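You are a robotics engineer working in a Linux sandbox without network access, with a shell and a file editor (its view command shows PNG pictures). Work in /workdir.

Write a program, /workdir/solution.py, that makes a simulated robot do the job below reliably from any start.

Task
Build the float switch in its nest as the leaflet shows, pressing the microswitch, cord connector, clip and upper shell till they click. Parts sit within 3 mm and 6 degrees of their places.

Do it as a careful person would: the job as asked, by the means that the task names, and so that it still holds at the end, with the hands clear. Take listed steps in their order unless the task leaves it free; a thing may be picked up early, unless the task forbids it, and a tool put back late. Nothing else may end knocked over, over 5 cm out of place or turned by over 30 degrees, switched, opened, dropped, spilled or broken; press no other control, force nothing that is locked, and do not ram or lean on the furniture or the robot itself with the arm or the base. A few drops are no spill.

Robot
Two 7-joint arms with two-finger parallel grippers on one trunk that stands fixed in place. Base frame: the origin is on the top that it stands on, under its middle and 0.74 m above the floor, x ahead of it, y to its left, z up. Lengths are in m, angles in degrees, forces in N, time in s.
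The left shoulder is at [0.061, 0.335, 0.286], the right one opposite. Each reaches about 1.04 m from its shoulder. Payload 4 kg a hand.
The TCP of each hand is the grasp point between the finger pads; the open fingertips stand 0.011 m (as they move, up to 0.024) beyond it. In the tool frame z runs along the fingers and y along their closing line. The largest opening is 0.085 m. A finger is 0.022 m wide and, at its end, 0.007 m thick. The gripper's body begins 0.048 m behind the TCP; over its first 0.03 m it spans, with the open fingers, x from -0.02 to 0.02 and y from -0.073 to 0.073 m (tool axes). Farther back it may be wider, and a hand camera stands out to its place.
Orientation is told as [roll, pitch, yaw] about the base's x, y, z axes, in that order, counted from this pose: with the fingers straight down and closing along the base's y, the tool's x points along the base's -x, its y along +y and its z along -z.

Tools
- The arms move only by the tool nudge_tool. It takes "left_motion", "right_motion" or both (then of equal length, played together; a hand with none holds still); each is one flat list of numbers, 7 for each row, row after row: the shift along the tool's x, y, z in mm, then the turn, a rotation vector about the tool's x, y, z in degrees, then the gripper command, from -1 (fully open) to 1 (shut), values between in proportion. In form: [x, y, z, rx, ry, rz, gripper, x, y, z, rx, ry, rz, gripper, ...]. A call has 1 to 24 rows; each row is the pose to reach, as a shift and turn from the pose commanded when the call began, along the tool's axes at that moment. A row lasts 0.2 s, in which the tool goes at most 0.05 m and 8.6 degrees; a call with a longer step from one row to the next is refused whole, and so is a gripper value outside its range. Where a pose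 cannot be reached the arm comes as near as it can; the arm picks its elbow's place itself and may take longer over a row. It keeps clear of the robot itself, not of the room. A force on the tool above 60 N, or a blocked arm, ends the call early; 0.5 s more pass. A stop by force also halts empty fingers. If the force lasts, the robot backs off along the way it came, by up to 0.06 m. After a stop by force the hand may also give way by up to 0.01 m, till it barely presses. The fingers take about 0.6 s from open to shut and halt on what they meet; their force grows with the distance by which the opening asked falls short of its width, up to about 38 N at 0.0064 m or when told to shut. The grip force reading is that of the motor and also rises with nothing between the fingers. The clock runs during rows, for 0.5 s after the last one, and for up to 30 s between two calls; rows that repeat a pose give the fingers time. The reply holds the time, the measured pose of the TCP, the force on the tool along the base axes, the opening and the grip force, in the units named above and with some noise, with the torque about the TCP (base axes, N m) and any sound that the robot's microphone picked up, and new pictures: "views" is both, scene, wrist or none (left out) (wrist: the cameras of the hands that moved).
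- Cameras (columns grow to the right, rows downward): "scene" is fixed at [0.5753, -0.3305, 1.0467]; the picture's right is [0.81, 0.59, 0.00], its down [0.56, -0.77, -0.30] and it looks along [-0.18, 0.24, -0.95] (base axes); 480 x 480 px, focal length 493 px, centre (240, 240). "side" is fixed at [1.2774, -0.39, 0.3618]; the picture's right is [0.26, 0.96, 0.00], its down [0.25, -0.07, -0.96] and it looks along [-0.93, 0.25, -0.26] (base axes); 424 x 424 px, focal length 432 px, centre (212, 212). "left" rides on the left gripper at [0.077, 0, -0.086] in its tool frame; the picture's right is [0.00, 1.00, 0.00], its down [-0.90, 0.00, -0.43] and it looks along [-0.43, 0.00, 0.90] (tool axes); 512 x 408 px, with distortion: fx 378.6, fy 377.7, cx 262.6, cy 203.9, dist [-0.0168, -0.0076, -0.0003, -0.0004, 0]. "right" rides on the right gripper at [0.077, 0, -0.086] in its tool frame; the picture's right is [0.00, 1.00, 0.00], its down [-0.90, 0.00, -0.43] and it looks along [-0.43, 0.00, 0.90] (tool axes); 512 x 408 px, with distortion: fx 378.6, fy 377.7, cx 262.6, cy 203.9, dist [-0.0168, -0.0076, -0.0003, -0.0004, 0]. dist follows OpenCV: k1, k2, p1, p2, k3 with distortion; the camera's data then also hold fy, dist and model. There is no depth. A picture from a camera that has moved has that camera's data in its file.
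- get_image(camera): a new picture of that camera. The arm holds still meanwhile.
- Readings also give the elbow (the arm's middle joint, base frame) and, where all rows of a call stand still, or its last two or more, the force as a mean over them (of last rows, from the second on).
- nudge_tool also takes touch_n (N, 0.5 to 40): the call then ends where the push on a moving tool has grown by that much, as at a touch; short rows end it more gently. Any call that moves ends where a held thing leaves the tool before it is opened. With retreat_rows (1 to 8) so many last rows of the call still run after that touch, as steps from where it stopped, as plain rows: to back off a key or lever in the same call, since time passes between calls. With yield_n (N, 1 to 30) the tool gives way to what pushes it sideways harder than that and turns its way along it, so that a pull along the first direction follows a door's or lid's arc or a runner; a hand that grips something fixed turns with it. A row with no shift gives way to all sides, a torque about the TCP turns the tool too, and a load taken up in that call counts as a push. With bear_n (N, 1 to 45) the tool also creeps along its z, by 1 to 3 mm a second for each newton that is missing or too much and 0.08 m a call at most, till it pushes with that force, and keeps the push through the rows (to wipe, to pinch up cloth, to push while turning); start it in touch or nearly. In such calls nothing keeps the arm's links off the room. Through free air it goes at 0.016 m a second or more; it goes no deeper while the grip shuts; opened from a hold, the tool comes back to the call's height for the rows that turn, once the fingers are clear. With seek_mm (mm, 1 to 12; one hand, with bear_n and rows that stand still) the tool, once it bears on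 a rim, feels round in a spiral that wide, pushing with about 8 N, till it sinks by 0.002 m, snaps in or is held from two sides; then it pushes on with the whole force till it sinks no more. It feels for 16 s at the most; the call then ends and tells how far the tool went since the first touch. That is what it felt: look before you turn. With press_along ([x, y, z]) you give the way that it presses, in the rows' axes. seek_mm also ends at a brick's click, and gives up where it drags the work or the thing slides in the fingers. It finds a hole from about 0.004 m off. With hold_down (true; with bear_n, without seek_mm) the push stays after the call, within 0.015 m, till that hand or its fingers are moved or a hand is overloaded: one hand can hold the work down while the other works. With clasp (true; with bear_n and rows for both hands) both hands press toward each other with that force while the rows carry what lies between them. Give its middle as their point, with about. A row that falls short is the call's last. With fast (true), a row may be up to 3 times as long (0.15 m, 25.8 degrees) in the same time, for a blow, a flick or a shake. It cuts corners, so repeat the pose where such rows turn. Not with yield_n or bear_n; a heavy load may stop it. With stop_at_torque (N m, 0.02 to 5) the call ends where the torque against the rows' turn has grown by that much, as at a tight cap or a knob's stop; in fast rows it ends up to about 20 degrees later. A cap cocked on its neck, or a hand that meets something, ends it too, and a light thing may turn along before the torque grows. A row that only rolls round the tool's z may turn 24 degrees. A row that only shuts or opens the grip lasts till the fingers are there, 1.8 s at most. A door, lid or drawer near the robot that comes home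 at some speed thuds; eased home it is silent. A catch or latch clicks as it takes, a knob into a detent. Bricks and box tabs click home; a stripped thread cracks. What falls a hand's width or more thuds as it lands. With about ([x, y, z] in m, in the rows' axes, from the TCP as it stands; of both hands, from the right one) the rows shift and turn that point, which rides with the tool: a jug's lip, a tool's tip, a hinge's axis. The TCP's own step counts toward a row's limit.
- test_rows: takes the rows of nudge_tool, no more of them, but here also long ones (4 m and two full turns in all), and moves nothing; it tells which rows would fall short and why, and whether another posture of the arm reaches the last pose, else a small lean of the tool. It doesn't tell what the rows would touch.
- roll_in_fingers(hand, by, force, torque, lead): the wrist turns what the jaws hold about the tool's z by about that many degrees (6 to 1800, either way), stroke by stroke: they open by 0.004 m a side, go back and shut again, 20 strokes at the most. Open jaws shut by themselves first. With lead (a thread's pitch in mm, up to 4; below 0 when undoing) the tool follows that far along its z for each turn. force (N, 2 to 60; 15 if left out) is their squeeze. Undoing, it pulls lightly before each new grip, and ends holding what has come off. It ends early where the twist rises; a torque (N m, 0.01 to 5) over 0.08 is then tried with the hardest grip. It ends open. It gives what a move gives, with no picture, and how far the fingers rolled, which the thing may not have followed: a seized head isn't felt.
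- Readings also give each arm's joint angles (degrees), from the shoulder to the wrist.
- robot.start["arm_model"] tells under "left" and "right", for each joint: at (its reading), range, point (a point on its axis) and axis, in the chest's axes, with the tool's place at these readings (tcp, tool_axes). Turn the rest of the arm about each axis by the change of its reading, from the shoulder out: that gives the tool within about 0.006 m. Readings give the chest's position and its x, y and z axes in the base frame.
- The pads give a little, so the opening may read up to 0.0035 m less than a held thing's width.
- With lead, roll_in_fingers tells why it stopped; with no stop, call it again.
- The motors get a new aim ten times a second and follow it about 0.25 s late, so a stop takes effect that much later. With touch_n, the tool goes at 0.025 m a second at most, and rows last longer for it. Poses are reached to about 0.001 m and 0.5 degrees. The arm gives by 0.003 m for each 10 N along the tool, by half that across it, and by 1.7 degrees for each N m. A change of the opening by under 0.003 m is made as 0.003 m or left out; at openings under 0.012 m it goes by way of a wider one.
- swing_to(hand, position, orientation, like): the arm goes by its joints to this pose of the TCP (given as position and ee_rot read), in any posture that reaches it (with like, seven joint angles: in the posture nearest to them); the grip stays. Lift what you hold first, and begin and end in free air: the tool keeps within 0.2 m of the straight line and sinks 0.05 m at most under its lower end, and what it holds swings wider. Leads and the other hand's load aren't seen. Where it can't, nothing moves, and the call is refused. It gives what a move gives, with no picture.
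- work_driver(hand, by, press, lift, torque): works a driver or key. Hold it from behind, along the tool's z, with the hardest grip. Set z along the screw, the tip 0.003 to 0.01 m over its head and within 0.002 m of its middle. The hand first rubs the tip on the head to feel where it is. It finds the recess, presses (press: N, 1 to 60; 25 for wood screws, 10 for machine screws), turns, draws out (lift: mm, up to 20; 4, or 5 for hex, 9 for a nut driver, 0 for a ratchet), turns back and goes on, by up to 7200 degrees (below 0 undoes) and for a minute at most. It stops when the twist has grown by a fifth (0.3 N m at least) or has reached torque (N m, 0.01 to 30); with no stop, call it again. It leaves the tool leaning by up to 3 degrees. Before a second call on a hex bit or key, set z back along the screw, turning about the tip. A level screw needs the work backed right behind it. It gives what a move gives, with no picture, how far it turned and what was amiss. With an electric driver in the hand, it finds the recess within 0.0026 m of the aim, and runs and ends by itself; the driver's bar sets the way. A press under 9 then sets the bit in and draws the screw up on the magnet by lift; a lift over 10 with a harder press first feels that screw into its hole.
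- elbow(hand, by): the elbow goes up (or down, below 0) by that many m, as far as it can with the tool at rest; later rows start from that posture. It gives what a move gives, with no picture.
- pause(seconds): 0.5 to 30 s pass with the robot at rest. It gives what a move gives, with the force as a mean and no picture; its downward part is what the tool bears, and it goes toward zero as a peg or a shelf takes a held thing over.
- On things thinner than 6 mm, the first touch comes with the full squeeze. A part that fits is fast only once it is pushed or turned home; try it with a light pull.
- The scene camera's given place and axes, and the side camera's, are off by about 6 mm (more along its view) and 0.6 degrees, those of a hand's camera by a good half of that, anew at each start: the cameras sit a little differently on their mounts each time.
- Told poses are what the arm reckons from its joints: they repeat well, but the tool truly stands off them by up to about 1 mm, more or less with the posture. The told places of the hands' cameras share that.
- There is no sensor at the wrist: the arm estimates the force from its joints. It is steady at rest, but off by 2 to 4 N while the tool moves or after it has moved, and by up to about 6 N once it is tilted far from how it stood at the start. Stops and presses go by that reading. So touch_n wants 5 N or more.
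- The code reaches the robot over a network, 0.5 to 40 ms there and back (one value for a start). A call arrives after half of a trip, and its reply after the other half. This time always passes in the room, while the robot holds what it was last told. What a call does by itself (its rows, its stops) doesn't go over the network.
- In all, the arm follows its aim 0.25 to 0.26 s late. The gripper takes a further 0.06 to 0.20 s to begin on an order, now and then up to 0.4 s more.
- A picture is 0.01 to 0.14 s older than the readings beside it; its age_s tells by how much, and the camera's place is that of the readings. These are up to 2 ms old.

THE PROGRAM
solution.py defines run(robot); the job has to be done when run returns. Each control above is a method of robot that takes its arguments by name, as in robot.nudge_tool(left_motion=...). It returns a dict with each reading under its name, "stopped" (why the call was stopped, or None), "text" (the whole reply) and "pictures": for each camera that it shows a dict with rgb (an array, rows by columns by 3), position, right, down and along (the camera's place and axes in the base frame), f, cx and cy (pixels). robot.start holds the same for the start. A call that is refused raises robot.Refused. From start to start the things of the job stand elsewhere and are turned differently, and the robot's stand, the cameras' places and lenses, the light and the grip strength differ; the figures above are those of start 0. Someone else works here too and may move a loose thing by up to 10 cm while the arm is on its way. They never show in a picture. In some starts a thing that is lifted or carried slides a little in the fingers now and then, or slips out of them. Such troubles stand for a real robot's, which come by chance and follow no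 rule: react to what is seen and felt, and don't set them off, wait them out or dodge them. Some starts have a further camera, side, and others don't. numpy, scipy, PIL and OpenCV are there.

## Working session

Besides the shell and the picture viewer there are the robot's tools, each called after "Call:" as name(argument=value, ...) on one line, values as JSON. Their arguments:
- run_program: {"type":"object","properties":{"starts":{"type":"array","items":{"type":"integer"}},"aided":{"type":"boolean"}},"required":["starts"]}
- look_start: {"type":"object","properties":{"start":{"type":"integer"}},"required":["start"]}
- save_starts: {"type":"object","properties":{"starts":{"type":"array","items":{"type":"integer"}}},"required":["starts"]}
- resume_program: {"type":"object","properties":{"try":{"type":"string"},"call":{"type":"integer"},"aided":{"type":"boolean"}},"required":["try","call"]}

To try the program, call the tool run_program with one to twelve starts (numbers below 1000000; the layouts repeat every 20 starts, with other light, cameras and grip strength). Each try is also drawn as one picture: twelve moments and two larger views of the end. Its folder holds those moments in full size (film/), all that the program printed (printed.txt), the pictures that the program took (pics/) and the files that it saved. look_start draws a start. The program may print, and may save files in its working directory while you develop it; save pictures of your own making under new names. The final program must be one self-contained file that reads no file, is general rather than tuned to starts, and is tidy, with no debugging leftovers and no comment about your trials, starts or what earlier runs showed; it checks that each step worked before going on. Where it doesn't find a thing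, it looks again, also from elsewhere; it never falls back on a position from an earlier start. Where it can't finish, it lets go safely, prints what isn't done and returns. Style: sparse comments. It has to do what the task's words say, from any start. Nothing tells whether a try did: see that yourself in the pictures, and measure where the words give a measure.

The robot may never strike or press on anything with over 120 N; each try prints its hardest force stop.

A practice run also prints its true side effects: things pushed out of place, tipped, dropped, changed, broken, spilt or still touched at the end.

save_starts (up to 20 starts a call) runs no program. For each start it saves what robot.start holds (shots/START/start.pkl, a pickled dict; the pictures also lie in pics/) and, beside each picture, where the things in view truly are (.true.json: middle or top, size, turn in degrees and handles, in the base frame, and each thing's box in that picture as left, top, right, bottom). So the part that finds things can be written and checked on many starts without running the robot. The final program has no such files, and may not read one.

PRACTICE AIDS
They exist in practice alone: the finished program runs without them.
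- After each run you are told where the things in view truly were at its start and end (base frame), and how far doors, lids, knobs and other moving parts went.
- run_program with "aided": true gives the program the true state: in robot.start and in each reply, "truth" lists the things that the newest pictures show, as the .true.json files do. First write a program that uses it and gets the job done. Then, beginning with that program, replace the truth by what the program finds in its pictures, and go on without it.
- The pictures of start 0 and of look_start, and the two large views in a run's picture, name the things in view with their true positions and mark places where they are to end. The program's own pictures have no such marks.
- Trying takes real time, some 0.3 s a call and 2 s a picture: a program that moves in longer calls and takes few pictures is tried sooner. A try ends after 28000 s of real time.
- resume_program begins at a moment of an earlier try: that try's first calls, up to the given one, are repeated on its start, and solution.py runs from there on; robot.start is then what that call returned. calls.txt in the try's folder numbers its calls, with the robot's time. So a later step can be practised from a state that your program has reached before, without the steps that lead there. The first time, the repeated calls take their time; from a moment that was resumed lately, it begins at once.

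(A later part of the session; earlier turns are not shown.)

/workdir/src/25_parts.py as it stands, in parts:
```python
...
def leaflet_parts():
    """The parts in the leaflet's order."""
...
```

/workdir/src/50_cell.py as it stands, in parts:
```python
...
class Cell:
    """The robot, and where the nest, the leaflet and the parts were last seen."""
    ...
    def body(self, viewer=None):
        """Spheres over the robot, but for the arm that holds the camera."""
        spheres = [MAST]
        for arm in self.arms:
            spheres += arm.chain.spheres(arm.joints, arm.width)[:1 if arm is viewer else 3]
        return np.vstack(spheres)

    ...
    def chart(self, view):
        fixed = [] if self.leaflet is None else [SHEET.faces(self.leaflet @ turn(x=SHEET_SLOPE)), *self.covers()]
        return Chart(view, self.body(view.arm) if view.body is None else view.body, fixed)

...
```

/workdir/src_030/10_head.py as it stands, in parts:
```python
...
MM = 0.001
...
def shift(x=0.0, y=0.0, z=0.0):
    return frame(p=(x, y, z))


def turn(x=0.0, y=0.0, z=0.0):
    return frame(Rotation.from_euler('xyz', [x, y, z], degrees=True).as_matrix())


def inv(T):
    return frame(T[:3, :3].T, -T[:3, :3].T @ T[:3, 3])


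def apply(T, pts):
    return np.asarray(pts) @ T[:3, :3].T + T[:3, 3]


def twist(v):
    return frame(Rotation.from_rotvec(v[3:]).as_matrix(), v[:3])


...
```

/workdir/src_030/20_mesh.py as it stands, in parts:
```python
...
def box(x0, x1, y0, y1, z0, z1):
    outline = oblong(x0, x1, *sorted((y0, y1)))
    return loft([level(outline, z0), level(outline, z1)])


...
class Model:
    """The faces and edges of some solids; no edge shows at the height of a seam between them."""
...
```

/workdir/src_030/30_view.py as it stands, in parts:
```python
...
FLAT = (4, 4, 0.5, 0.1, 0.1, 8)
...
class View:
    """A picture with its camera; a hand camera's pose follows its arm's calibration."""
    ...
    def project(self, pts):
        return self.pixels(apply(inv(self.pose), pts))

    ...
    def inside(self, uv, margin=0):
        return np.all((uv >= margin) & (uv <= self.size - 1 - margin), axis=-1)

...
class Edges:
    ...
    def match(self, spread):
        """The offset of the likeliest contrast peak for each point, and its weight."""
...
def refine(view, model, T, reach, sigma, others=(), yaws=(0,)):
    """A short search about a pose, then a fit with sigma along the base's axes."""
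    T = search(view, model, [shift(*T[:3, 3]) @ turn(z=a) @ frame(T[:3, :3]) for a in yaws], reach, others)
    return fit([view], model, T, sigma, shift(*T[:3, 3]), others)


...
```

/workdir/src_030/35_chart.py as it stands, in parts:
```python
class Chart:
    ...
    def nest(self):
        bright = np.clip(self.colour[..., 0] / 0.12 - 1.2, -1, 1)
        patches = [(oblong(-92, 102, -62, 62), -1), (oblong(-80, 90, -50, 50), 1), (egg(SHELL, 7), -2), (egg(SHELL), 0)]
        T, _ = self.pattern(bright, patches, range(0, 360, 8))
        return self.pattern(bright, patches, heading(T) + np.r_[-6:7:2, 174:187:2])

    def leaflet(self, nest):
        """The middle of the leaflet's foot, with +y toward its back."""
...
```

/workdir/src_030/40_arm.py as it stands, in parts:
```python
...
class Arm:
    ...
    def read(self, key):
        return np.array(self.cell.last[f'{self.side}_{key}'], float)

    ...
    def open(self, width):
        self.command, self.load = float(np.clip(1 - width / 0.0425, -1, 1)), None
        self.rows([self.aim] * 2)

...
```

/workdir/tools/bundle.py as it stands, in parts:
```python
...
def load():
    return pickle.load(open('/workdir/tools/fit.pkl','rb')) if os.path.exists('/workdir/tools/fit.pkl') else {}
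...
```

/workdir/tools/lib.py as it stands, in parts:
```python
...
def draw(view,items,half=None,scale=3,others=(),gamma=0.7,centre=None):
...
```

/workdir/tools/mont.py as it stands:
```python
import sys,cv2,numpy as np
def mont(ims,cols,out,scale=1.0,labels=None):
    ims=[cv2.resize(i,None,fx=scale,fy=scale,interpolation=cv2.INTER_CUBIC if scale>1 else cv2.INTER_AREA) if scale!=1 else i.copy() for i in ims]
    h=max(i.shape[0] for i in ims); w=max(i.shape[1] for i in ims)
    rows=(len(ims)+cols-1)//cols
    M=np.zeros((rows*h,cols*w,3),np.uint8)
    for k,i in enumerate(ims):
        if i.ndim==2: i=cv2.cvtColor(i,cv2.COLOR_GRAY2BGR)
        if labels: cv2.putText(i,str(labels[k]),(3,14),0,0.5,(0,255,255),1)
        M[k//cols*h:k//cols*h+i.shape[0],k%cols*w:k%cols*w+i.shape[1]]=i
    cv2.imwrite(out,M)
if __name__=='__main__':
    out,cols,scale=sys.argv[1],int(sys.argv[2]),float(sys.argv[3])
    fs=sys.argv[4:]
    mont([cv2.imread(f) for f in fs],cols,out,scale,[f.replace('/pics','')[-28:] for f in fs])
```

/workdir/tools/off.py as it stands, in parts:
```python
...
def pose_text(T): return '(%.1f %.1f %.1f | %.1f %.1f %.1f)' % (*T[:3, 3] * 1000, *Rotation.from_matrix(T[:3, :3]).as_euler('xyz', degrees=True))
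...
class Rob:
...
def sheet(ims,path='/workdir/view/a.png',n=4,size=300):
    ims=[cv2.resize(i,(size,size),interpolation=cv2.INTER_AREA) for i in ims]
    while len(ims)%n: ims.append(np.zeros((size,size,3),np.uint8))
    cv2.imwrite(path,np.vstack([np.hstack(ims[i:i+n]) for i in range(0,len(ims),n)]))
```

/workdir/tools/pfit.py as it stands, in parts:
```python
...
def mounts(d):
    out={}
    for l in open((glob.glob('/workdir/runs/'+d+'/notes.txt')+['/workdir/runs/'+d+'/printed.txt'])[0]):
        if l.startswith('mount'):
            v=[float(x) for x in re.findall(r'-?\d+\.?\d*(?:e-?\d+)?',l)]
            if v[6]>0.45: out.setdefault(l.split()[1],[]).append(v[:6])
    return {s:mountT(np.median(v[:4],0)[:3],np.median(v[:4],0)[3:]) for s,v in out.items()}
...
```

```bash
cd /workdir; grep -n "" runs/030_start33/notes.txt | sed -n 1,130p | cut -c1-200
```

```text
1:nest (450.0 -48.0 0.0 | 0.0 0.0 0.0) 0.844
2:leaflet (482.0 220.0 0.0 | 0.0 0.0 8.0) 0.893
3:mount left [ 3.091  -0.7425 -3.6868] [ 0.0858 -0.0977  0.0006] 0.721
4:mount left [ 3.1685 -0.5438 -3.0604] [ 0.1241 -0.1219  0.0824] 0.663
5:mount left [ 3.1693 -0.7743 -3.829 ] [ 0.1294 -0.1278  0.0167] 0.711
6:mount left [ 3.1072 -0.3688 -2.6296] [ 0.1956 -0.1131  0.0013] 0.661
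7:nest (452.9 -49.7 0.2 | -0.0 -0.0 0.1) 0.699 [0.7, 0.31]
8:spot lower shell [ 0.2043 -0.0562  0.    ] [0.3]
9:spot microswitch [0.4294 0.088  0.    ] [0.4, 4.3, 6.3]
10:spot cord connector [ 0.3116 -0.0583  0.    ] [0.3, 4.2, 6.2]
11:spot ball cage [ 0.4249 -0.1691  0.    ] [0.1, 3.7, 4.5]
12:spot striker [0.4986 0.0381 0.    ] [0.3]
13:spot steel ball [ 0.5351 -0.1776  0.    ] [0.4, 3.1, 4.2]
14:spot clip [0.6228 0.0336 0.    ] [0.0]
15:spot upper shell [ 0.3241 -0.211   0.    ] [0.4, 15.7]
16:===== lower shell 18.8 15
17:recognise lower shell 0.635 (205.5 -53.8 0.1 | -0.0 -0.0 39.0) colour 0.047
18:recognise microswitch 0.332 (312.9 -57.7 -0.0 | -0.0 -0.0 77.0) colour 11.542
19:grasp (0, 0) True left width 0.052 lie None
20:track (205.0 -53.7 0.2 | -0.0 -0.0 38.9) 0.692
21:track (205.1 -53.8 0.3 | -0.0 0.0 39.0) 0.642
22:gripped (205.1 -53.9 0.2 | -0.2 0.0 39.1) 0.588 width 0.052 in hand (0.1 -0.0 -0.0 | -0.2 0.1 -0.0)
23:in hand (0.3 -0.0 -0.3 | 0.0 -0.1 0.1) kept 0.568 free 0.576 px 0.256 0.052
24:in hand (0.4 -0.0 -0.4 | 0.1 -0.3 -0.0) kept 0.6 free 0.612 px 0.35 0.052
25:nest moved (-0.3 -0.1 0.1 | 0.0 -0.0 -0.1) 0.66
26:hover error (0.1 -0.0 52.9 | -0.3 -0.2 0.2)
27:in hand (0.3 0.0 -0.4 | 0.1 -0.2 0.0) kept 0.584 free 0.593 px 0.301 0.052
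28:nest moved (0.0 0.1 -0.2 | 0.0 -0.0 0.0) 0.64
29:hover error (-0.1 0.0 8.1 | -0.3 -0.2 0.2)
30:in hand (-0.2 -0.0 0.1 | 0.0 0.2 0.0) kept 0.627 free 0.637 px 0.227 0.052
31:down (0.1 -0.2 0.4 | -0.1 -0.2 0.2) [1.1 1.6 3.3] proud 0.566
32:nest moved (0.1 -0.3 0.4 | -0.0 -0.0 -0.1) 0.69 / lower shell (-0.0 -0.0 -0.0 | -0.0 0.0 0.2) 0.68
33:built lower shell (-0.6 -0.1 0.7 | -0.4 0.6 0.2) 0.691 
34:===== microswitch 49.5 37
35:recognise microswitch 0.64 (428.6 89.9 -0.1 | -0.0 0.0 129.4) colour 2.147
36:grasp (0, 0) True right width 0.028 lie None
37:mount right [ 2.1645 -0.9384  0.5088] [ 0.072  -0.2048  0.098 ] 0.487
38:mount right [ 1.8037 -1.478   1.2982] [ 0.0957 -0.1204 -0.15  ] 0.734
39:mount right [ 1.8548 -1.3209  1.6236] [ 0.1542 -0.1346 -0.094 ] 0.714
40:mount right [ 1.5767 -1.335   1.6067] [ 0.1783 -0.0184 -0.2309] 0.709
41:track (428.6 89.1 -0.1 | -0.0 -0.0 129.4) 0.785
42:track (428.4 88.9 -0.5 | -0.0 -0.0 129.3) 0.732
43:gripped (428.8 88.8 -0.6 | -0.0 -0.4 129.5) 0.708 width 0.028 in hand (-0.0 -0.0 -0.5 | -0.1 -0.5 -0.0)
44:in hand (-0.5 0.0 -0.6 | -0.0 0.0 -0.1) kept 0.751 free 0.772 px 0.347 0.028
45:in hand (-0.8 -0.1 -1.0 | -0.0 -0.1 -0.2) kept 0.679 free 0.715 px 0.585 0.028
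46:nest moved (-0.4 -1.0 -1.4 | -0.0 -0.0 -0.1) 0.76 / lower shell (0.4 -0.1 -0.0 | 0.0 -0.0 0.3) 0.68
47:hover error (-0.2 1.1 42.2 | 0.1 -0.1 0.3)
48:in hand (-0.4 -0.0 -0.5 | -0.0 -0.5 -0.2) kept 0.711 free 0.746 px 0.485 0.028
49:nest moved (0.1 0.3 0.1 | 0.0 -0.0 0.0) 0.68 / lower shell (0.6 -0.0 0.0 | -0.0 0.0 0.2) 0.61
50:hover error (-0.2 -0.3 9.9 | 0.1 0.0 -0.1)
51:in hand (-0.6 -0.0 -0.8 | -0.0 -0.2 -0.2) kept 0.703 free 0.745 px 0.474 0.028
52:down (0.1 0.4 1.1 | 0.1 0.0 -0.2) [-0.6 -1.   5.5] proud 1.162
53:nest moved (-0.2 -0.0 -0.2 | -0.0 -0.0 -0.0) 0.74 / lower shell (0.7 0.2 0.0 | -0.0 0.0 0.0) 0.64
54:built microswitch (0.2 0.1 0.9 | 0.1 0.9 -0.0) 0.732 
55:   [nudge_tool t=99.6] stopped in row 12 (right hand): the force on the tool changed by as much as was asked; the commanded pose now lies on the row's line, as far along as the tool got
56:press touch (-0.0 -0.2 -1.1 | -0.1 -0.1 -0.0) [-0.3  0.4  1.5]
57:push 0.01 [ 1.1 -0.2 18.4] (-0.1 -0.3 -0.9 | 0.4 0.6 0.0)
58:push 0.013 [ 0.  -0.9 23.9] (-0.1 -0.4 -0.8 | 0.4 0.7 0.0)
59:   [nudge_tool t=103.4] heard: snap
60:push 0.016 [ 0.5 -0.7 26.8] (-0.3 0.0 0.2 | 0.6 0.9 -0.0)
61:nest moved (-0.0 0.1 -0.2 | -0.0 -0.0 0.0) 0.73 / lower shell (0.5 0.2 0.0 | -0.0 0.0 0.1) 0.65
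62:built microswitch (0.2 -0.1 0.5 | -0.0 1.0 0.1) 0.716 
63:===== cord connector 107.8 79
64:recognise cord connector 0.541 (308.6 -59.3 0.0 | -0.0 -0.0 163.8) colour 0.236
65:grasp (0, 0) True right width 0.016 lie None
66:track (308.6 -59.4 0.0 | -0.0 -0.0 163.6) 0.572
67:track (308.2 -59.8 -0.1 | -0.0 -0.0 164.1) 0.562
68:gripped (308.5 -60.3 -0.1 | -0.0 0.3 163.9) 0.55 width 0.016 in hand (-0.1 0.0 -0.5 | -0.1 0.4 -0.2)
69:in hand (0.4 -0.1 -0.4 | -0.0 -0.2 0.2) kept 0.58 free 0.616 px 0.448 0.016
70:in hand (0.7 -0.0 -0.8 | 0.0 -0.7 -0.0) kept 0.643 free 0.699 px 0.553 0.016
71:nest moved (0.1 -0.1 0.4 | 0.0 -0.0 0.1) 0.88 / lower shell (0.4 0.1 0.0 | -0.0 -0.0 -0.1) 0.78
72:hover error (-0.3 0.0 46.6 | 0.0 0.0 0.0)
73:in hand (0.3 -0.0 -0.4 | 0.0 -0.5 -0.1) kept 0.648 free 0.657 px 0.25 0.016
74:nest moved (0.2 0.1 0.1 | 0.0 -0.0 0.0) 0.93 / lower shell (0.3 0.1 0.1 | -0.0 -0.0 -0.1) 0.76
75:hover error (-1.1 -0.1 17.4 | 0.0 0.0 0.0)
76:in hand (-0.0 -0.1 0.0 | 0.0 -0.0 0.1) kept 0.578 free 0.595 px 0.371 0.016
77:down (0.3 0.4 1.7 | 0.0 0.1 0.0) [-1.  -0.1  5.3] proud 1.731
78:nest moved (-0.1 -0.1 -0.0 | 0.0 -0.0 -0.0) 0.93 / lower shell (0.5 -0.1 0.0 | -0.0 -0.0 0.3) 0.78
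79:built cord connector (0.4 0.0 1.4 | -0.3 0.1 0.1) 0.744 
80:press touch (0.3 0.0 -0.5 | -0.2 -0.4 0.0) [-1.1  0.9  8. ]
81:push 0.01 [-0.2  0.8 17.1] (0.5 0.1 -0.4 | -0.4 -0.4 -0.0)
82:push 0.013 [-1.1  0.8 22. ] (0.6 0.1 -0.3 | -0.5 -0.5 0.0)
83:push 0.016 [-0.7  0.7 26.8] (0.6 0.1 -0.3 | -0.6 -0.7 0.0)
84:push 0.019 [-0.5  0.5 31.2] (0.9 0.1 -0.1 | -0.7 -1.0 0.0)
85:   [nudge_tool t=155.7] heard: snap
86:push 0.022 [ 0.3 -0.3 34.2] (0.8 -0.3 0.5 | -0.8 -1.1 0.0)
87:nest moved (0.0 0.0 0.1 | 0.0 -0.0 0.0) 0.92 / lower shell (-0.1 -0.3 0.0 | -0.0 0.0 0.4) 0.75
88:built cord connector (0.4 -0.0 -0.1 | 0.2 -0.6 -0.1) 0.722 
89:===== ball cage 160.3 113
90:recognise ball cage 0.311 (422.6 -169.0 0.1 | -0.0 0.0 -11.4) colour 2.157
91:recognise ball cage 0.177 (547.8 -173.0 -0.0 | 0.0 0.0 174.8) colour 6.119
92:recognise ball cage 0.517 (422.4 -169.8 0.1 | 0.0 0.0 -7.1) colour 2.588
93:recognise upper shell 0.484 (340.1 -197.1 -0.1 | -0.0 -0.0 99.5) colour 2.38
94:grasp (0, 0) True right width 0.027 lie None
95:track (422.7 -169.8 0.1 | 0.0 0.0 -7.0) 0.546
96:track (422.6 -169.9 -0.2 | 0.0 0.0 -7.0) 0.49
97:gripped (422.5 -169.5 -0.3 | -0.0 -0.4 -7.2) 0.467 width 0.027 in hand (-0.1 0.0 0.0 | -0.1 -0.5 -0.1)
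98:in hand (-0.1 -0.0 -0.1 | 0.0 0.3 0.0) kept 0.449 free 0.453 px 0.218 0.027
99:in hand (-2.0 -0.0 -0.2 | -0.0 4.2 -0.1) kept 0.43 free 0.476 px 3.686 0.027
100:nest moved (0.3 -0.3 -0.3 | 0.0 0.0 -0.0) 0.77 / lower shell (-0.5 -0.3 0.0 | -0.0 -0.0 0.3) 0.70
101:hover error (0.1 0.3 43.4 | -0.3 -0.1 0.3)
102:in hand (-2.0 -0.0 -0.1 | -0.0 4.2 -0.1) kept 0.454 free 0.477 px 3.631 0.027
103:nest moved (-0.2 0.1 0.2 | 0.0 -0.0 0.0) 0.76 / lower shell (-0.5 -0.3 -0.0 | -0.0 0.0 0.2) 0.70
104:hover error (-0.2 -0.7 20.5 | -0.3 -0.1 0.4)
105:in hand (-0.2 -0.0 0.2 | 0.0 0.3 -0.0) kept 0.48 free 0.481 px 0.241 0.027
106:down (0.9 0.1 0.3 | -0.2 -0.3 -0.1) [ 0.8 -1.1  5.2] proud 0.413
107:nest moved (0.1 0.1 -0.1 | 0.0 0.0 -0.0) 0.76 / lower shell (-0.5 -0.2 0.0 | -0.0 0.0 0.3) 0.76 / ball cage (0.3 -0.1 0.0 | 0.0 -0.0 -0.3) 0.51
108:built ball cage (-0.0 -0.0 1.0 | 0.1 -0.2 -0.3) 0.553 
109:===== striker 186.5 135
110:recognise striker 0.744 (496.9 37.7 -0.1 | -0.0 -0.0 77.1) colour 2.3
111:grasp (0, 0) True left width 0.018 lie None
112:track (498.0 38.4 -0.1 | -0.0 -0.0 77.0) 0.8
113:track (497.7 38.5 -0.1 | -0.0 -0.0 77.0) 0.785
114:gripped (497.5 38.1 -0.1 | 0.0 -0.3 76.7) 0.698 width 0.018 in hand (-0.7 0.0 -0.2 | -0.1 -0.4 -0.2)
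115:in hand (0.1 -0.0 -0.3 | -0.0 0.2 0.1) kept 0.799 free 0.809 px 0.123 0.018
116:in hand (-0.9 -0.1 0.5 | -0.0 2.3 -0.0) kept 0.366 free 0.65 px 1.049 0.018
117:nest moved (-0.1 0.9 0.7 | 0.0 -0.0 0.2) 0.81 / lower shell (-0.2 -0.2 -0.0 | -0.0 0.0 0.4) 0.66 / ball cage (0.2 -0.1 0.0 | 0.0 -0.0 -0.3) 0.50
118:hover error (0.1 -0.7 35.4 | 0.1 -0.3 -0.3)
119:in hand (-0.5 -0.2 0.4 | 0.0 1.0 0.1) kept 0.543 free 0.632 px 0.511 0.018
120:nest moved (0.2 -0.0 0.3 | -0.0 -0.0 -0.0) 0.84 / lower shell (-0.3 -0.2 -0.0 | -0.0 0.0 0.5) 0.68 / ball cage (0.1 -0.1 0.0 | 0.0 0.0 -0.4) 0.55
121:hover error (-1.5 0.1 17.7 | 0.1 -0.3 -0.3)
122:   [nudge_tool t=217.3] stopped in row 12 (left hand): the force on the tool changed by as much as was asked; the commanded pose now lies on the row's line, as far along as the tool got
123:in hand (-0.9 -0.2 0.8 | -0.0 1.6 0.2) kept 0.514 free 0.681 px 0.81 0.018
124:down (-0.5 -0.2 13.3 | 0.1 -0.3 -0.3) [ 1.5  0.1 -0.3] proud 13.309
125:in hand (-0.3 -0.1 0.4 | 0.0 0.4 0.1) kept 0.58 free 0.648 px 0.458 0.018
126:nest moved (-0.2 0.3 -0.8 | -0.0 -0.0 -0.1) 0.82 / lower shell (-0.2 -0.2 -0.0 | 0.0 0.0 0.5) 0.67 / ball cage (0.1 -0.3 -0.0 | 0.0 -0.0 -0.2) 0.51
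127:hover error (-1.6 0.3 23.1 | 0.2 0.0 0.0)
128:in hand (-0.5 -0.2 0.4 | 0.0 1.2 0.2) kept 0.54 free 0.62 px 0.614 0.018
129:nest moved (0.1 -0.4 0.9 | -0.0 -0.0 0.1) 0.82 / lower shell (-0.1 -0.2 -0.0 | 0.0 0.0 0.5) 0.67 / ball cage (0.1 -0.3 0.0 | -0.0 0.0 -0.1) 0.52
130:hover error (-1.6 0.1 17.5 | 0.1 -0.0 -0.2)
```

View /workdir/view/a.png

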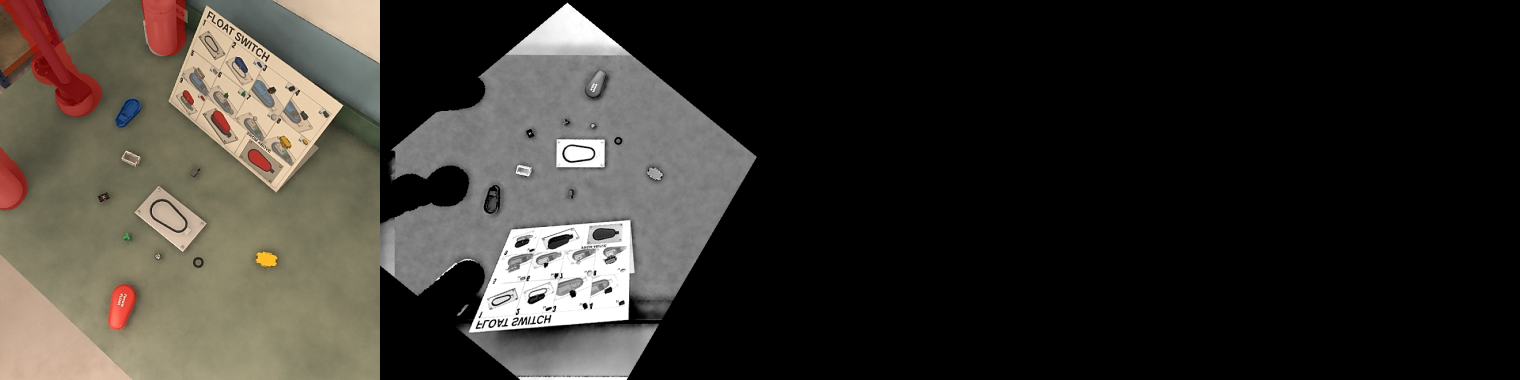

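View /workdir/runs/030_start40/film.png

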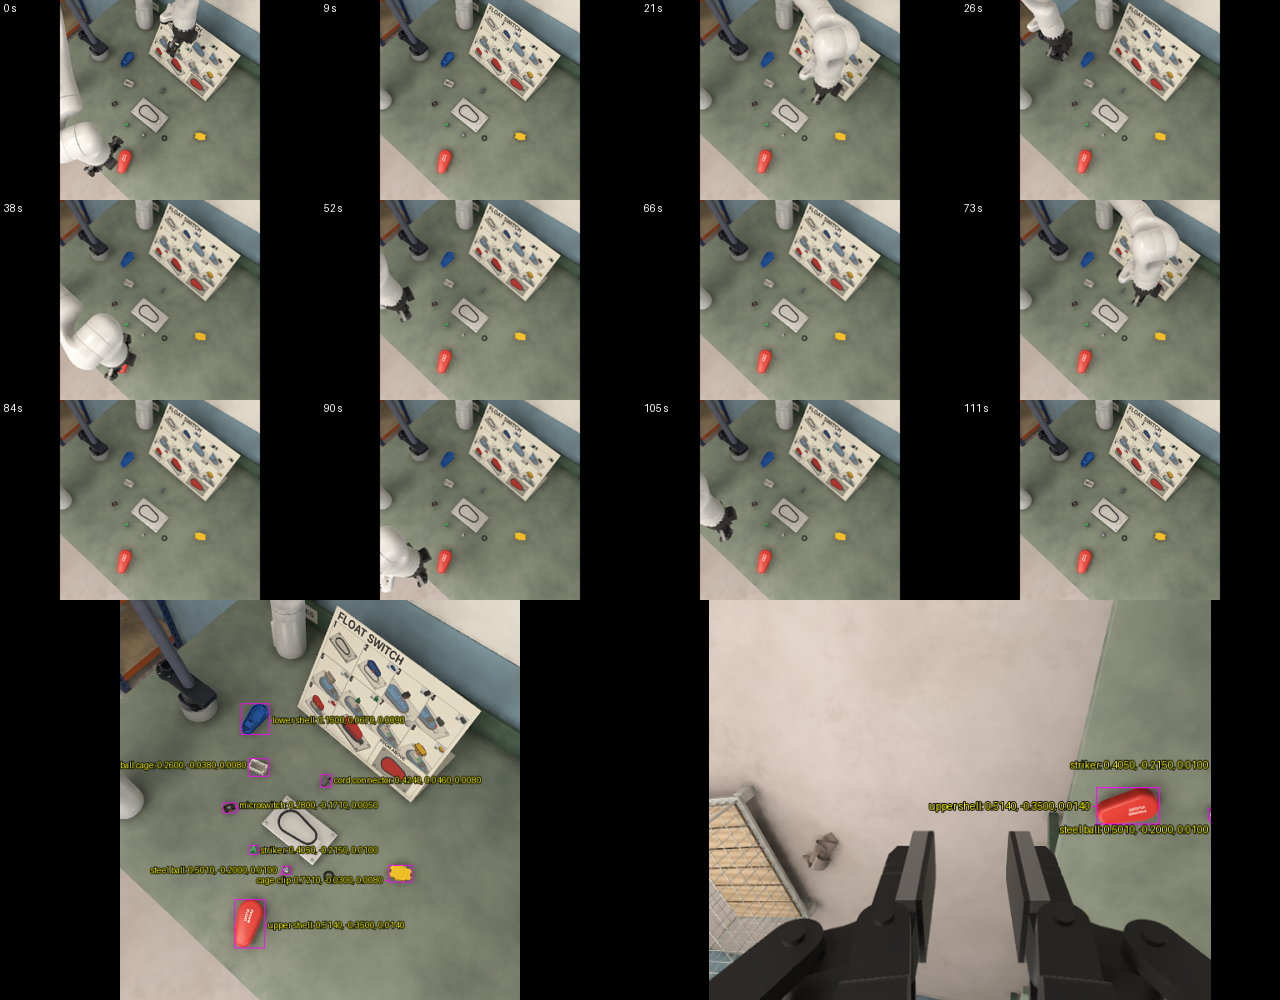

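```bash
cd /workdir; ls shots | tr '\n' ' '; cat > tools/t_leaf.py <<'EOF'
exec(open('/workdir/tools/off.py').read())
ims=[]
for d in sorted(glob.glob('/workdir/runs/0[2-9]*'))[::-1]:
    if not os.path.exists(d+'/log.pkl'): continue
    s=d.split('start')[1]
    if s in globals().setdefault('seen',set()): continue
    start,log=pickle.load(open(d+'/log.pkl','rb'))
    r=Rob(); r.start=start; r.log=[]; cell=Cell(r)
    try: i=next(i for i,(k,a,o) in enumerate(log) if k=='get_image' and a['camera']=='scene')
    except StopIteration: continue
    seen.add(s)
    cell.last=next((o for _,_,o in log[i::-1] if 'left_width' in o),start)
    v=View(log[i][2]['pictures']['scene']); v.body=cell.body()
    ch=cell.chart(v); T,sc=ch.nest(); L,sl=ch.leaflet(T)
    loc=apply(inv(L),ch.pts.reshape(-1,3)).reshape(ch.pts.shape)
    if s=='40': L=shift(0.44,0.15)@turn(z=5); loc=apply(inv(L),ch.pts.reshape(-1,3)).reshape(ch.pts.shape)
    m=ch.known&(abs(loc[...,0])<0.2)&(loc[...,1]>0.003)&(loc[...,1]<0.05)&(ch.colour[...,0]>0.25)
    nl=apply(inv(T),ch.pts.reshape(-1,3)).reshape(ch.pts.shape)
    n=ch.known&(abs(nl[...,0])<0.07)&(abs(nl[...,1])<0.045)&(ch.colour[...,0]>0.2)
    print(d[14:],pose_text(T),round(sc,2),pose_text(L),round(sl,2),'bench',ch.bench,'paper',np.median(ch.colour[m],axis=0),'nest',np.median(ch.colour[n],axis=0))
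EOF
python3 tools/t_leaf.py
```

```text
0 1 10 11 12 13 14 15 17 18 19 2 3 4 5 6 7 8 9 030_start47 (298.0 -55.4 0.0 | 0.0 0.0 -92.0) 0.81 (538.0 -79.4 0.0 | 0.0 0.0 -87.0) 0.92 bench [ 4.593 -0.103 -0.1  ] paper [0.613 0.091 0.034] nest [0.566 0.08  0.081]
030_start44 (496.5 -44.1 0.0 | 0.0 0.0 0.0) 0.79 (392.5 183.9 0.0 | 0.0 0.0 -7.0) 0.93 bench [ 4.761 -0.049 -0.092] paper [0.582 0.081 0.03 ] nest [0.717 0.064 0.09 ]
030_start43 (502.0 -41.8 0.0 | 0.0 0.0 0.0) 0.88 (582.0 214.2 0.0 | 0.0 0.0 -4.0) 0.87 bench [ 4.728 -0.069 -0.093] paper [0.626 0.087 0.034] nest [0.552 0.075 0.089]
030_start42 (508.6 -56.4 0.0 | 0.0 0.0 0.0) 0.82 (492.6 211.6 0.0 | 0.0 0.0 -4.0) 0.71 bench [ 4.68  -0.048 -0.15 ] paper [0.581 0.084 0.044] nest [0.564 0.066 0.093]
030_start41 (450.0 -106.3 0.0 | 0.0 0.0 0.0) 0.86 (422.0 153.7 0.0 | 0.0 0.0 3.0) 0.92 bench [ 4.888 -0.126 -0.055] paper [0.567 0.087 0.036] nest [0.566 0.076 0.082]
030_start40 (446.0 -106.1 0.0 | 0.0 0.0 0.0) 0.91 (440.0 150.0 0.0 | 0.0 0.0 5.0) 0.48 bench [ 4.739  0.031 -0.219] paper [0.611 0.08  0.058] nest [0.516 0.07  0.1  ]
030_start39 (516.6 -91.4 0.0 | 0.0 0.0 0.0) 0.86 (588.6 164.6 0.0 | 0.0 0.0 11.0) 0.84 bench [ 4.863 -0.073 -0.065] paper [0.582 0.088 0.041] nest [0.506 0.079 0.083]
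030_start38 (314.0 -145.3 0.0 | 0.0 0.0 -92.0) 0.82 (574.0 -105.3 0.0 | 0.0 0.0 -83.0) 0.92 bench [ 4.833 -0.145 -0.06 ] paper [0.585 0.098 0.032] nest [0.493 0.087 0.078]
030_start37 (410.0 -105.9 0.0 | 0.0 0.0 0.0) 0.84 (414.0 154.1 0.0 | 0.0 0.0 -7.0) 0.72 bench [ 4.643 -0.06  -0.137] paper [0.565 0.086 0.044] nest [0.589 0.071 0.093]
030_start35 (226.0 -196.0 0.0 | 0.0 0.0 -46.0) 0.86 (446.0 -44.0 0.0 | 0.0 0.0 -39.0) 0.89 bench [ 4.89  -0.025 -0.058] paper [0.517 0.085 0.029] nest [0.671 0.064 0.083]
030_start34 (498.0 -48.6 0.0 | 0.0 0.0 -2.0) 0.84 (454.0 199.4 0.0 | 0.0 0.0 -6.0) 0.79 bench [ 4.608 -0.085 -0.111] paper [0.596 0.086 0.042] nest [0.585 0.076 0.09 ]
030_start33 (450.0 -48.0 0.0 | 0.0 0.0 0.0) 0.84 (482.0 220.0 0.0 | 0.0 0.0 8.0) 0.89 bench [ 4.809 -0.093 -0.071] paper [0.605 0.087 0.036] nest [0.635 0.066 0.089]
029_start32 (302.0 -150.9 0.0 | 0.0 0.0 -90.0) 0.79 (562.0 -194.9 0.0 | 0.0 0.0 -71.0) 0.68 bench [ 4.571 -0.052 -0.13 ] paper [0.607 0.082 0.045] nest [0.664 0.064 0.092]
029_start31 (402.0 -51.0 0.0 | 0.0 0.0 0.0) 0.85 (386.0 213.0 0.0 | 0.0 0.0 -7.0) 0.91 bench [ 4.834 -0.069 -0.079] paper [0.565 0.088 0.034] nest [0.589 0.073 0.084]
029_start30 (438.0 -37.5 0.0 | 0.0 0.0 -2.0) 0.86 (482.0 194.5 0.0 | 0.0 0.0 1.0) 0.95 bench [ 4.746 -0.109 -0.047] paper [0.6   0.092 0.028] nest [0.513 0.081 0.079]
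029_start29 (510.0 -48.0 0.0 | 0.0 0.0 0.0) 0.85 (422.0 184.0 0.0 | 0.0 0.0 -2.0) 0.87 bench [ 4.812 -0.03  -0.092] paper [0.561 0.088 0.036] nest [0.529 0.075 0.087]
028_start28 (292.6 -50.1 0.0 | 0.0 0.0 -2.0) 0.83 (428.6 181.9 0.0 | 0.0 0.0 11.0) 0.58 bench [ 4.726 -0.067 -0.115] paper [0.602 0.076 0.051] nest [0.563 0.072 0.093]
028_start27 (296.3 -51.6 0.0 | 0.0 0.0 -90.0) 0.86 (540.3 -75.6 0.0 | 0.0 0.0 -87.0) 0.66 bench [ 4.797 -0.013 -0.108] paper [0.61  0.081 0.047] nest [0.529 0.07  0.087]
028_start26 (510.2 -51.8 0.0 | 0.0 0.0 0.0) 0.87 (638.2 184.2 0.0 | 0.0 0.0 19.0) 0.87 bench [ 4.81  -0.046 -0.085] paper [0.579 0.087 0.038] nest [0.627 0.069 0.083]
028_start25 (282.0 -280.0 0.0 | 0.0 0.0 -44.0) 0.7 (462.0 -92.0 0.0 | 0.0 0.0 -53.0) 0.84 bench [ 4.913 -0.087 -0.093] paper [0.566 0.088 0.039] nest [0.481 0.078 0.087]
027_start19 (516.7 -106.3 0.0 | 0.0 0.0 0.0) 0.88 (592.7 149.7 0.0 | 0.0 0.0 11.0) 0.68 bench [ 4.926 -0.059 -0.11 ] paper [0.549 0.089 0.048] nest [0.566 0.074 0.09 ]
026_start21 (463.8 -104.9 0.0 | 0.0 0.0 -2.0) 0.85 (439.8 159.1 0.0 | 0.0 0.0 3.0) 0.73 bench [ 4.716 -0.046 -0.131] paper [0.601 0.089 0.043] nest [0.493 0.07  0.101]
025_start24 (513.1 -58.5 0.0 | 0.0 0.0 -2.0) 0.83 (401.1 173.5 0.0 | 0.0 0.0 -7.0) 0.75 bench [ 4.723 -0.045 -0.1  ] paper [0.549 0.079 0.041] nest [0.641 0.062 0.091]
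025_start23 (518.0 -45.5 0.0 | 0.0 0.0 0.0) 0.85 (606.0 202.5 0.0 | 0.0 0.0 -3.0) 0.78 bench [ 4.852 -0.057 -0.091] paper [0.564 0.081 0.043] nest [0.538 0.072 0.088]
025_start22 (508.9 -52.1 0.0 | 0.0 0.0 0.0) 0.87 (496.9 215.9 0.0 | 0.0 0.0 -5.0) 0.54 bench [ 4.928 -0.082 -0.118] paper [0.569 0.077 0.055] nest [0.534 0.069 0.095]
024_start20 (467.5 -106.1 0.0 | 0.0 0.0 0.0) 0.84 (439.5 149.9 0.0 | 0.0 0.0 -5.0) 0.95 bench [ 4.968 -0.092 -0.058] paper [0.585 0.09  0.034] nest [0.52  0.077 0.079]
023_start14 (510.0 -54.1 0.0 | 0.0 0.0 0.0) 0.84 (470.0 193.9 0.0 | 0.0 0.0 -6.0) 0.65 bench [ 4.758  0.066 -0.172] paper [0.594 0.079 0.046] nest [0.514 0.065 0.096]
022_start18 (296.0 -150.3 0.0 | 0.0 0.0 -90.0) 0.8 (556.0 -102.3 0.0 | 0.0 0.0 -83.0) 0.83 bench [ 4.852 -0.047 -0.126] paper [0.551 0.085 0.039] nest [0.564 0.073 0.088]
022_start17 (414.0 -111.7 0.0 | 0.0 0.0 0.0) 0.82 (418.0 148.3 0.0 | 0.0 0.0 -9.0) 0.79 bench [ 4.965 -0.063 -0.093] paper [0.532 0.078 0.043] nest [0.597 0.054 0.089]
022_start11 (386.0 -56.1 0.0 | 0.0 0.0 0.0) 0.84 (366.0 207.9 0.0 | 0.0 0.0 -6.0) 0.9 bench [ 4.831 -0.058 -0.095] paper [0.586 0.087 0.035] nest [0.562 0.074 0.084]
021_start15 (211.8 -212.0 0.0 | 0.0 0.0 -46.0) 0.85 (431.8 -60.0 0.0 | 0.0 0.0 -39.0) 0.86 bench [ 4.69  -0.044 -0.116] paper [0.633 0.095 0.035] nest [0.56  0.073 0.087]
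021_start13 (461.4 -44.9 0.0 | 0.0 0.0 0.0) 0.83 (485.4 219.1 0.0 | 0.0 0.0 8.0) 0.65 bench [ 4.764 -0.036 -0.124] paper [0.621 0.082 0.049] nest [0.55  0.072 0.092]
021_start12 (290.0 -147.2 0.0 | 0.0 0.0 -90.0) 0.87 (546.0 -187.2 0.0 | 0.0 0.0 -72.0) 0.9 bench [ 4.763 -0.055 -0.09 ] paper [0.579 0.084 0.036] nest [0.566 0.072 0.081]
021_start10 (458.0 -63.1 0.0 | 0.0 0.0 0.0) 0.85 (502.0 168.9 0.0 | 0.0 0.0 2.0) 0.89 bench [ 4.833 -0.085 -0.069] paper [0.619 0.087 0.037] nest [0.585 0.076 0.084]
020_start9 (506.0 -46.0 0.0 | 0.0 0.0 0.0) 0.89 (418.0 186.0 0.0 | 0.0 0.0 -3.0) 0.73 bench [ 4.772 -0.028 -0.093] paper [0.563 0.082 0.044] nest [0.51  0.07  0.085]
020_start8 (302.0 -47.0 0.0 | 0.0 0.0 0.0) 0.86 (438.0 185.0 0.0 | 0.0 0.0 11.0) 0.72 bench [ 4.851 -0.037 -0.098] paper [0.556 0.081 0.045] nest [0.562 0.07  0.087]
020_start7 (306.0 -49.7 0.0 | 0.0 0.0 -90.0) 0.83 (546.0 -69.7 0.0 | 0.0 0.0 -87.0) 0.7 bench [ 4.736 -0.089 -0.111] paper [0.592 0.083 0.046] nest [0.524 0.072 0.089]
020_start5 (438.0 30.5 0.0 | 0.0 0.0 126.0) 0.42 (410.0 298.5 0.0 | 0.0 0.0 7.0) 0.48 bench [ 4.749 -0.042 -0.111] paper [nan nan nan] nest [0.53  0.089 0.038]
numpy/_core/fromnumeric.py:3860: RuntimeWarning: Mean of empty slice.
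  return _methods._mean(a, axis=axis, dtype=dtype,
numpy/_core/_methods.py:136: RuntimeWarning: invalid value encountered in divide
  ret = um.true_divide(
```

Call:
save_starts(starts=[1000,1001,1002,1003,1004,1005,1006,1007,1008,1009,1010,1011,1012,1013,1014,1015,1017,1018,1019,1020])

```text
shots/1000: start.pkl, pics/000_scene.true.json, pics/000_right.true.json, pics/000_left.true.json, pics/000_side.true.json
shots/1001: start.pkl, pics/000_scene.true.json, pics/000_right.true.json, pics/000_left.true.json, pics/000_side.true.json
shots/1002: start.pkl, pics/000_scene.true.json, pics/000_right.true.json, pics/000_left.true.json, pics/000_side.true.json
shots/1003: start.pkl, pics/000_scene.true.json, pics/000_right.true.json, pics/000_left.true.json, pics/000_side.true.json
shots/1004: start.pkl, pics/000_scene.true.json, pics/000_right.true.json, pics/000_left.true.json, pics/000_side.true.json
shots/1005: start.pkl, pics/000_scene.true.json, pics/000_right.true.json, pics/000_left.true.json, pics/000_side.true.json
shots/1006: start.pkl, pics/000_scene.true.json, pics/000_right.true.json, pics/000_left.true.json, pics/000_side.true.json
shots/1007: start.pkl, pics/000_scene.true.json, pics/000_right.true.json, pics/000_left.true.json, pics/000_side.true.json
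shots/1008: start.pkl, pics/000_scene.true.json, pics/000_right.true.json, pics/000_left.true.json, pics/000_side.true.json
shots/1009: start.pkl, pics/000_scene.true.json, pics/000_right.true.json, pics/000_left.true.json, pics/000_side.true.json
shots/1010: start.pkl, pics/000_scene.true.json, pics/000_right.true.json, pics/000_left.true.json, pics/000_side.true.json
shots/1011: start.pkl, pics/000_scene.true.json, pics/000_right.true.json, pics/000_left.true.json, pics/000_side.true.json
shots/1012: start.pkl, pics/000_scene.true.json, pics/000_right.true.json, pics/000_left.true.json, pics/000_side.true.json
shots/1013: start.pkl, pics/000_scene.true.json, pics/000_right.true.json, pics/000_left.true.json, pics/000_side.true.json
shots/1014: start.pkl, pics/000_scene.true.json, pics/000_right.true.json, pics/000_left.true.json, pics/000_side.true.json
shots/1015: start.pkl, pics/000_scene.true.json, pics/000_right.true.json, pics/000_left.true.json, pics/000_side.true.json
shots/1017: start.pkl, pics/000_scene.true.json, pics/000_right.true.json, pics/000_left.true.json, pics/000_side.true.json
shots/1018: start.pkl, pics/000_scene.true.json, pics/000_right.true.json, pics/000_left.true.json, pics/000_side.true.json
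shots/1019: start.pkl, pics/000_scene.true.json, pics/000_right.true.json, pics/000_left.true.json, pics/000_side.true.json
shots/1020: start.pkl, pics/000_scene.true.json, pics/000_right.true.json, pics/000_left.true.json, pics/000_side.true.json
```

```bash
cd /workdir; cat tools/lib.py | sed -n '/def draw/,$p'; sed -n 108,125p runs/030_start33/calls.txt | cut -c1-150; ls runs/030_start33/pics | grep png | sed -n 40,60p
```

```text
def draw(view,items,half=None,scale=3,others=(),gamma=0.7,centre=None):
    im=(255*(view.rgb[...,::-1]/255)**gamma).astype(np.uint8)
    Es=[Edges(view,m,T,2,others=others,spacing=2.5) for m,T in items]
    uv=np.vstack([e.uv for e in Es])
    if not len(uv): return np.zeros((90,90,3),np.uint8)
    c=(uv.min(0)+uv.max(0))/2 if centre is None else np.array(centre)
    if half is None: half=int((uv.max(0)-uv.min(0)).max()/2+8)
    c=np.round(c).astype(int)
    hx,hy=(half,half) if np.isscalar(half) else half
    M=np.array([[scale,0,scale*(hx-c[0])],[0,scale,scale*(hy-c[1])]],float)
    out=cv2.warpAffine(im,M,(int(2*hx*scale),int(2*hy*scale)),flags=cv2.INTER_CUBIC)
    for e,col in zip(Es,[(255,0,255),(0,255,255),(0,255,0),(255,255,0),(0,0,255),(255,0,0),(255,255,255),(0,128,255),(128,0,255)]):
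        for p in e.uv@M[:,:2].T+M[:,2]: cv2.circle(out,tuple(np.round(p*8).astype(int)),7,col,-1,cv2.LINE_AA,3)
    return out
108 154.6 s nudge_tool
109 155.7 s nudge_tool
110 157.7 s nudge_tool
111 158.8 s nudge_tool
112 160.3 s nudge_tool
113 160.4 s get_image
114 162.4 s swing_to
115 162.5 s get_image
116 164.4 s swing_to
117 165.8 s nudge_tool
118 165.8 s get_image
119 168.6 s nudge_tool
120 168.6 s get_image
121 170.4 s nudge_tool
122 171.8 s nudge_tool
123 171.8 s get_image
124 173.2 s nudge_tool
125 173.3 s get_image
113_right.png
117_right.png
120_right.png
134_right.png
136_right.png
139_right.png
142_right.png
145_right.png
147_right.png
149_right.png
151_right.png
155_right.png
158_right.png
161_right.png
166_left.png
168_left.png
171_left.png
173_left.png
176_left.png
178_left.png
181_left.png
```

```bash
cd /workdir; cat > tools/mkset.py <<'EOF'
# collects the hand pictures of each part's first pick, with the pose that track found
exec(open('/workdir/tools/off.py').read())
import re
num=lambda s:[float(x) for x in re.findall(r'-?\d+\.?\d*(?:e-?\d+)?',s)]
out=[]
for d in sorted(glob.glob('/workdir/runs/0[2-9]*')):
    if not os.path.exists(d+'/log.pkl') or not os.path.exists(d+'/notes.txt'): continue
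    L=open(d+'/notes.txt').read().splitlines()
    if any('LIVE' in l for l in L): continue
    start,log=pickle.load(open(d+'/log.pkl','rb'))
    mounts={}
    for s in ('left','right'):
        m=[num(l) for l in L if l.startswith('mount '+s)]; m=[x for x in m if x[6]>0.45]
        if m: m=np.median(m,axis=0); mounts[s]=twist(np.r_[m[:3]*MM,np.radians(m[3:6])])
    heads=[i for i,l in enumerate(L) if l.startswith('=====')]+[len(L)]
    for a,b in zip(heads,heads[1:]):
        name=re.match(r'===== (.*?) \d',L[a]).group(1); i0=int(L[a].split()[-1]); i1=int(L[b].split()[-1]) if b<len(L) else len(log)
        tr=[num(l) for l in L[a:b] if l.startswith('track')]
        if len(tr)<2 or not any(l.startswith('gripped') for l in L[a:b]) or any(l.startswith('astray') for l in L[a:b]): continue
        t=tr[1]; T=shift(*np.array(t[:3])*MM)@turn(*t[3:6])
        pics=[]
        for i in range(i0,i1):
            k,arg,o=log[i]
            if k=='get_image' and arg['camera'] in mounts:
                last=next(o for _,_,o in log[i::-1] if 'left_width' in o); s=arg['camera']
                pics.append(dict(i=i,side=s,pic=o['pictures'][s],width=last[s+'_width'],mount=mounts[s]))
        out.append(dict(run=d[14:],name=name,T=T,pics=pics,notes=L[a:b]))
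for name in set(o['name'] for o in out):
    pickle.dump([o for o in out if o['name']==name],open('/workdir/view/set_%s.pkl'%name.replace(' ','_'),'wb'))
    print(name,sum(o['name']==name for o in out))
EOF
python3 tools/mkset.py; cat >> tools/off.py <<'EOF'
class FakeArm:
    def __init__(s,p): s.width,s.mount,s.side=p['width'],p['mount'],p['side']
def mkview(p): return View(p['pic'],FakeArm(p))
def dataset(name): return pickle.load(open('/workdir/view/set_%s.pkl'%name.replace(' ','_'),'rb'))
PARTS={p.name:p for p in leaflet_parts()}
EOF
cat > tools/t_cage.py <<'EOF'
exec(open('/workdir/tools/off.py').read())
p=PARTS['ball cage']; ims=[]
for c in dataset('ball cage'):
    row=[]
    vs=[mkview(q) for q in c['pics']]
    vs=[v for v in vs if v.inside(v.project(c['T'][None,:3,3]),20)[0] and v.arm.width>0.032 ]
    vs=vs[:1]+[v for v in vs[1:] if abs(v.arm.width-0.043)<0.002 or abs(v.arm.width-0.035)<0.002][:2]
    for v in vs:
        r=[refine(v,p.model,c['T']@turn(z=a),0.004,FLAT,yaws=(0,-4,4)) for a in (0,180)]
        row.append('%.2f/%.2f'%(r[0][1],r[1][1]))
        if c['run'] in sys.argv: ims+=[draw(v,[(p.model,r[0][0])],half=70,scale=3)if k else draw(v,[(Model([box(0,1,0,1,0,1)]),r[0][0]),(Model([box(0,3,0,3,0,3)]),r[0][0])],half=70,scale=3,centre=v.project(apply(r[0][0],[p.model.middle]))[0]) for k in (0,1)]
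    print(c['run'],pose_text(c['T']),row)
if ims: sheet(ims,n=6,size=300)
EOF
python3 tools/t_cage.py 030_start33 030_start34 030_start35
```

```text
microswitch 40
ball cage 36
upper shell 35
steel ball 32
cord connector 40
lower shell 40
clip 31
striker 36
020_start5 (405.1 -355.1 -0.4 | 0.0 0.0 54.3) ['0.71/0.62', '0.75/0.66', '0.70/0.58']
020_start7 (169.3 -45.0 -0.5 | 0.0 0.0 35.3) ['0.71/0.62', '0.73/0.62', '0.69/0.54']
020_start8 (419.2 27.6 0.3 | 0.0 0.0 77.0) ['0.67/0.58', '0.72/0.64', '0.67/0.58']
020_start9 (554.0 77.2 -0.2 | 0.0 0.0 -5.7) ['0.71/0.61', '0.74/0.63', '0.69/0.60']
021_start10 (340.5 -118.9 0.3 | 0.0 0.0 -130.6) ['0.71/0.62', '0.71/0.57', '0.67/0.53']
021_start12 (449.3 -229.3 -0.7 | 0.0 0.0 -18.5) ['0.73/0.65', '0.71/0.58', '0.65/0.52']
021_start13 (423.4 -168.7 0.4 | 0.0 0.0 173.1) ['0.72/0.64', '0.70/0.63', '0.65/0.54']
021_start15 (295.4 -384.0 -0.2 | 0.0 0.0 -79.9) ['0.66/0.57', '0.68/0.52', '0.02/0.02']
021_start17 (227.4 -37.2 0.2 | 0.0 0.0 173.7) ['0.67/0.54', '0.67/0.52', '0.63/0.49']
022_start11 (409.2 -187.0 -1.1 | 0.0 0.0 -97.7) ['0.69/0.65', '0.70/0.62', '0.66/0.54']
022_start14 (175.4 -72.6 0.0 | 0.0 0.0 -61.5) ['0.71/0.66', '0.71/0.58', '0.65/0.53']
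022_start17 (227.4 -37.0 0.3 | 0.0 0.0 173.7) ['0.66/0.53', '0.66/0.51', '0.65/0.51']
022_start18 (410.5 -290.9 0.1 | 0.0 0.0 68.0) ['0.72/0.61', '0.76/0.61', '0.69/0.55']
022_start19 (294.8 -211.1 0.3 | 0.0 0.0 -40.0) ['0.77/0.62', '0.70/0.57']
022_start20 (259.8 -37.0 -0.4 | 0.0 0.0 13.1) ['0.74/0.69', '0.68/0.63', '0.64/0.53']
025_start22 (387.9 141.4 0.7 | 0.0 0.0 -87.6) ['0.71/0.65', '0.74/0.60', '0.70/0.54']
025_start22 (416.1 62.3 0.5 | 0.0 0.0 -0.2) ['0.76/0.58', '0.74/0.59', '0.71/0.55']
027_start19 (294.8 -211.0 0.6 | 0.0 0.0 -40.0) ['0.70/0.62', '0.75/0.62', '0.71/0.58']
028_start25 (407.0 -354.5 -0.6 | 0.0 0.0 54.4) ['0.71/0.63', '0.72/0.65', '0.68/0.60']
028_start26 (338.1 -26.4 0.5 | 0.0 0.0 -171.6) ['0.74/0.60', '0.73/0.58', '0.68/0.53']
028_start27 (169.7 -44.0 0.6 | 0.0 0.0 35.3) ['0.70/0.59', '0.78/0.61', '0.71/0.56']
029_start29 (554.3 77.8 -0.3 | 0.0 0.0 -5.6) ['0.66/0.50', '0.79/0.62', '0.71/0.56']
029_start30 (340.9 -118.7 0.3 | 0.0 0.0 -130.5) ['0.66/0.62', '0.74/0.60', '0.67/0.55']
029_start31 (409.8 -188.3 -0.3 | 0.0 0.0 -97.6) ['0.71/0.64', '0.71/0.61', '0.65/0.51']
029_start32 (455.8 -230.4 0.9 | 0.0 0.0 -17.0) ['0.69/0.60', '0.67/0.51', '0.61/0.48']
030_start33 (422.6 -169.9 -0.2 | 0.0 0.0 -7.0) ['0.53/0.67', '0.56/0.70', '0.53/0.69']
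030_start34 (175.2 -73.2 0.6 | 0.0 0.0 -61.4) ['0.60/0.53', '0.74/0.60', '0.68/0.52']
030_start35 (295.1 -382.8 0.4 | 0.0 0.0 -79.7) ['0.74/0.61', '0.67/0.55']
030_start37 (228.6 -36.4 -0.3 | 0.0 0.0 173.7) ['0.68/0.65', '0.71/0.61', '0.66/0.54']
030_start38 (409.0 -292.7 0.0 | 0.0 0.0 67.9) ['0.71/0.65', '0.73/0.64', '0.68/0.56']
030_start39 (294.1 -211.3 0.6 | 0.0 0.0 -40.2) ['0.72/0.61', '0.74/0.60', '0.73/0.59']
030_start41 (293.2 -182.6 -0.4 | 0.0 0.0 87.5) ['0.72/0.63', '0.72/0.55', '0.64/0.50']
030_start42 (387.6 141.3 0.5 | 0.0 0.0 -87.3) ['0.67/0.61', '0.75/0.61', '0.65/0.55']
030_start43 (320.6 -14.3 0.0 | 0.0 0.0 -74.1) ['0.74/0.71', '0.72/0.61', '0.66/0.53']
030_start44 (328.2 85.1 -1.6 | 0.0 0.0 59.2) ['0.72/0.61', '0.76/0.60', '0.69/0.54']
030_start47 (170.3 -44.5 0.4 | 0.0 0.0 35.1) ['0.70/0.62', '0.76/0.61', '0.66/0.52']
```

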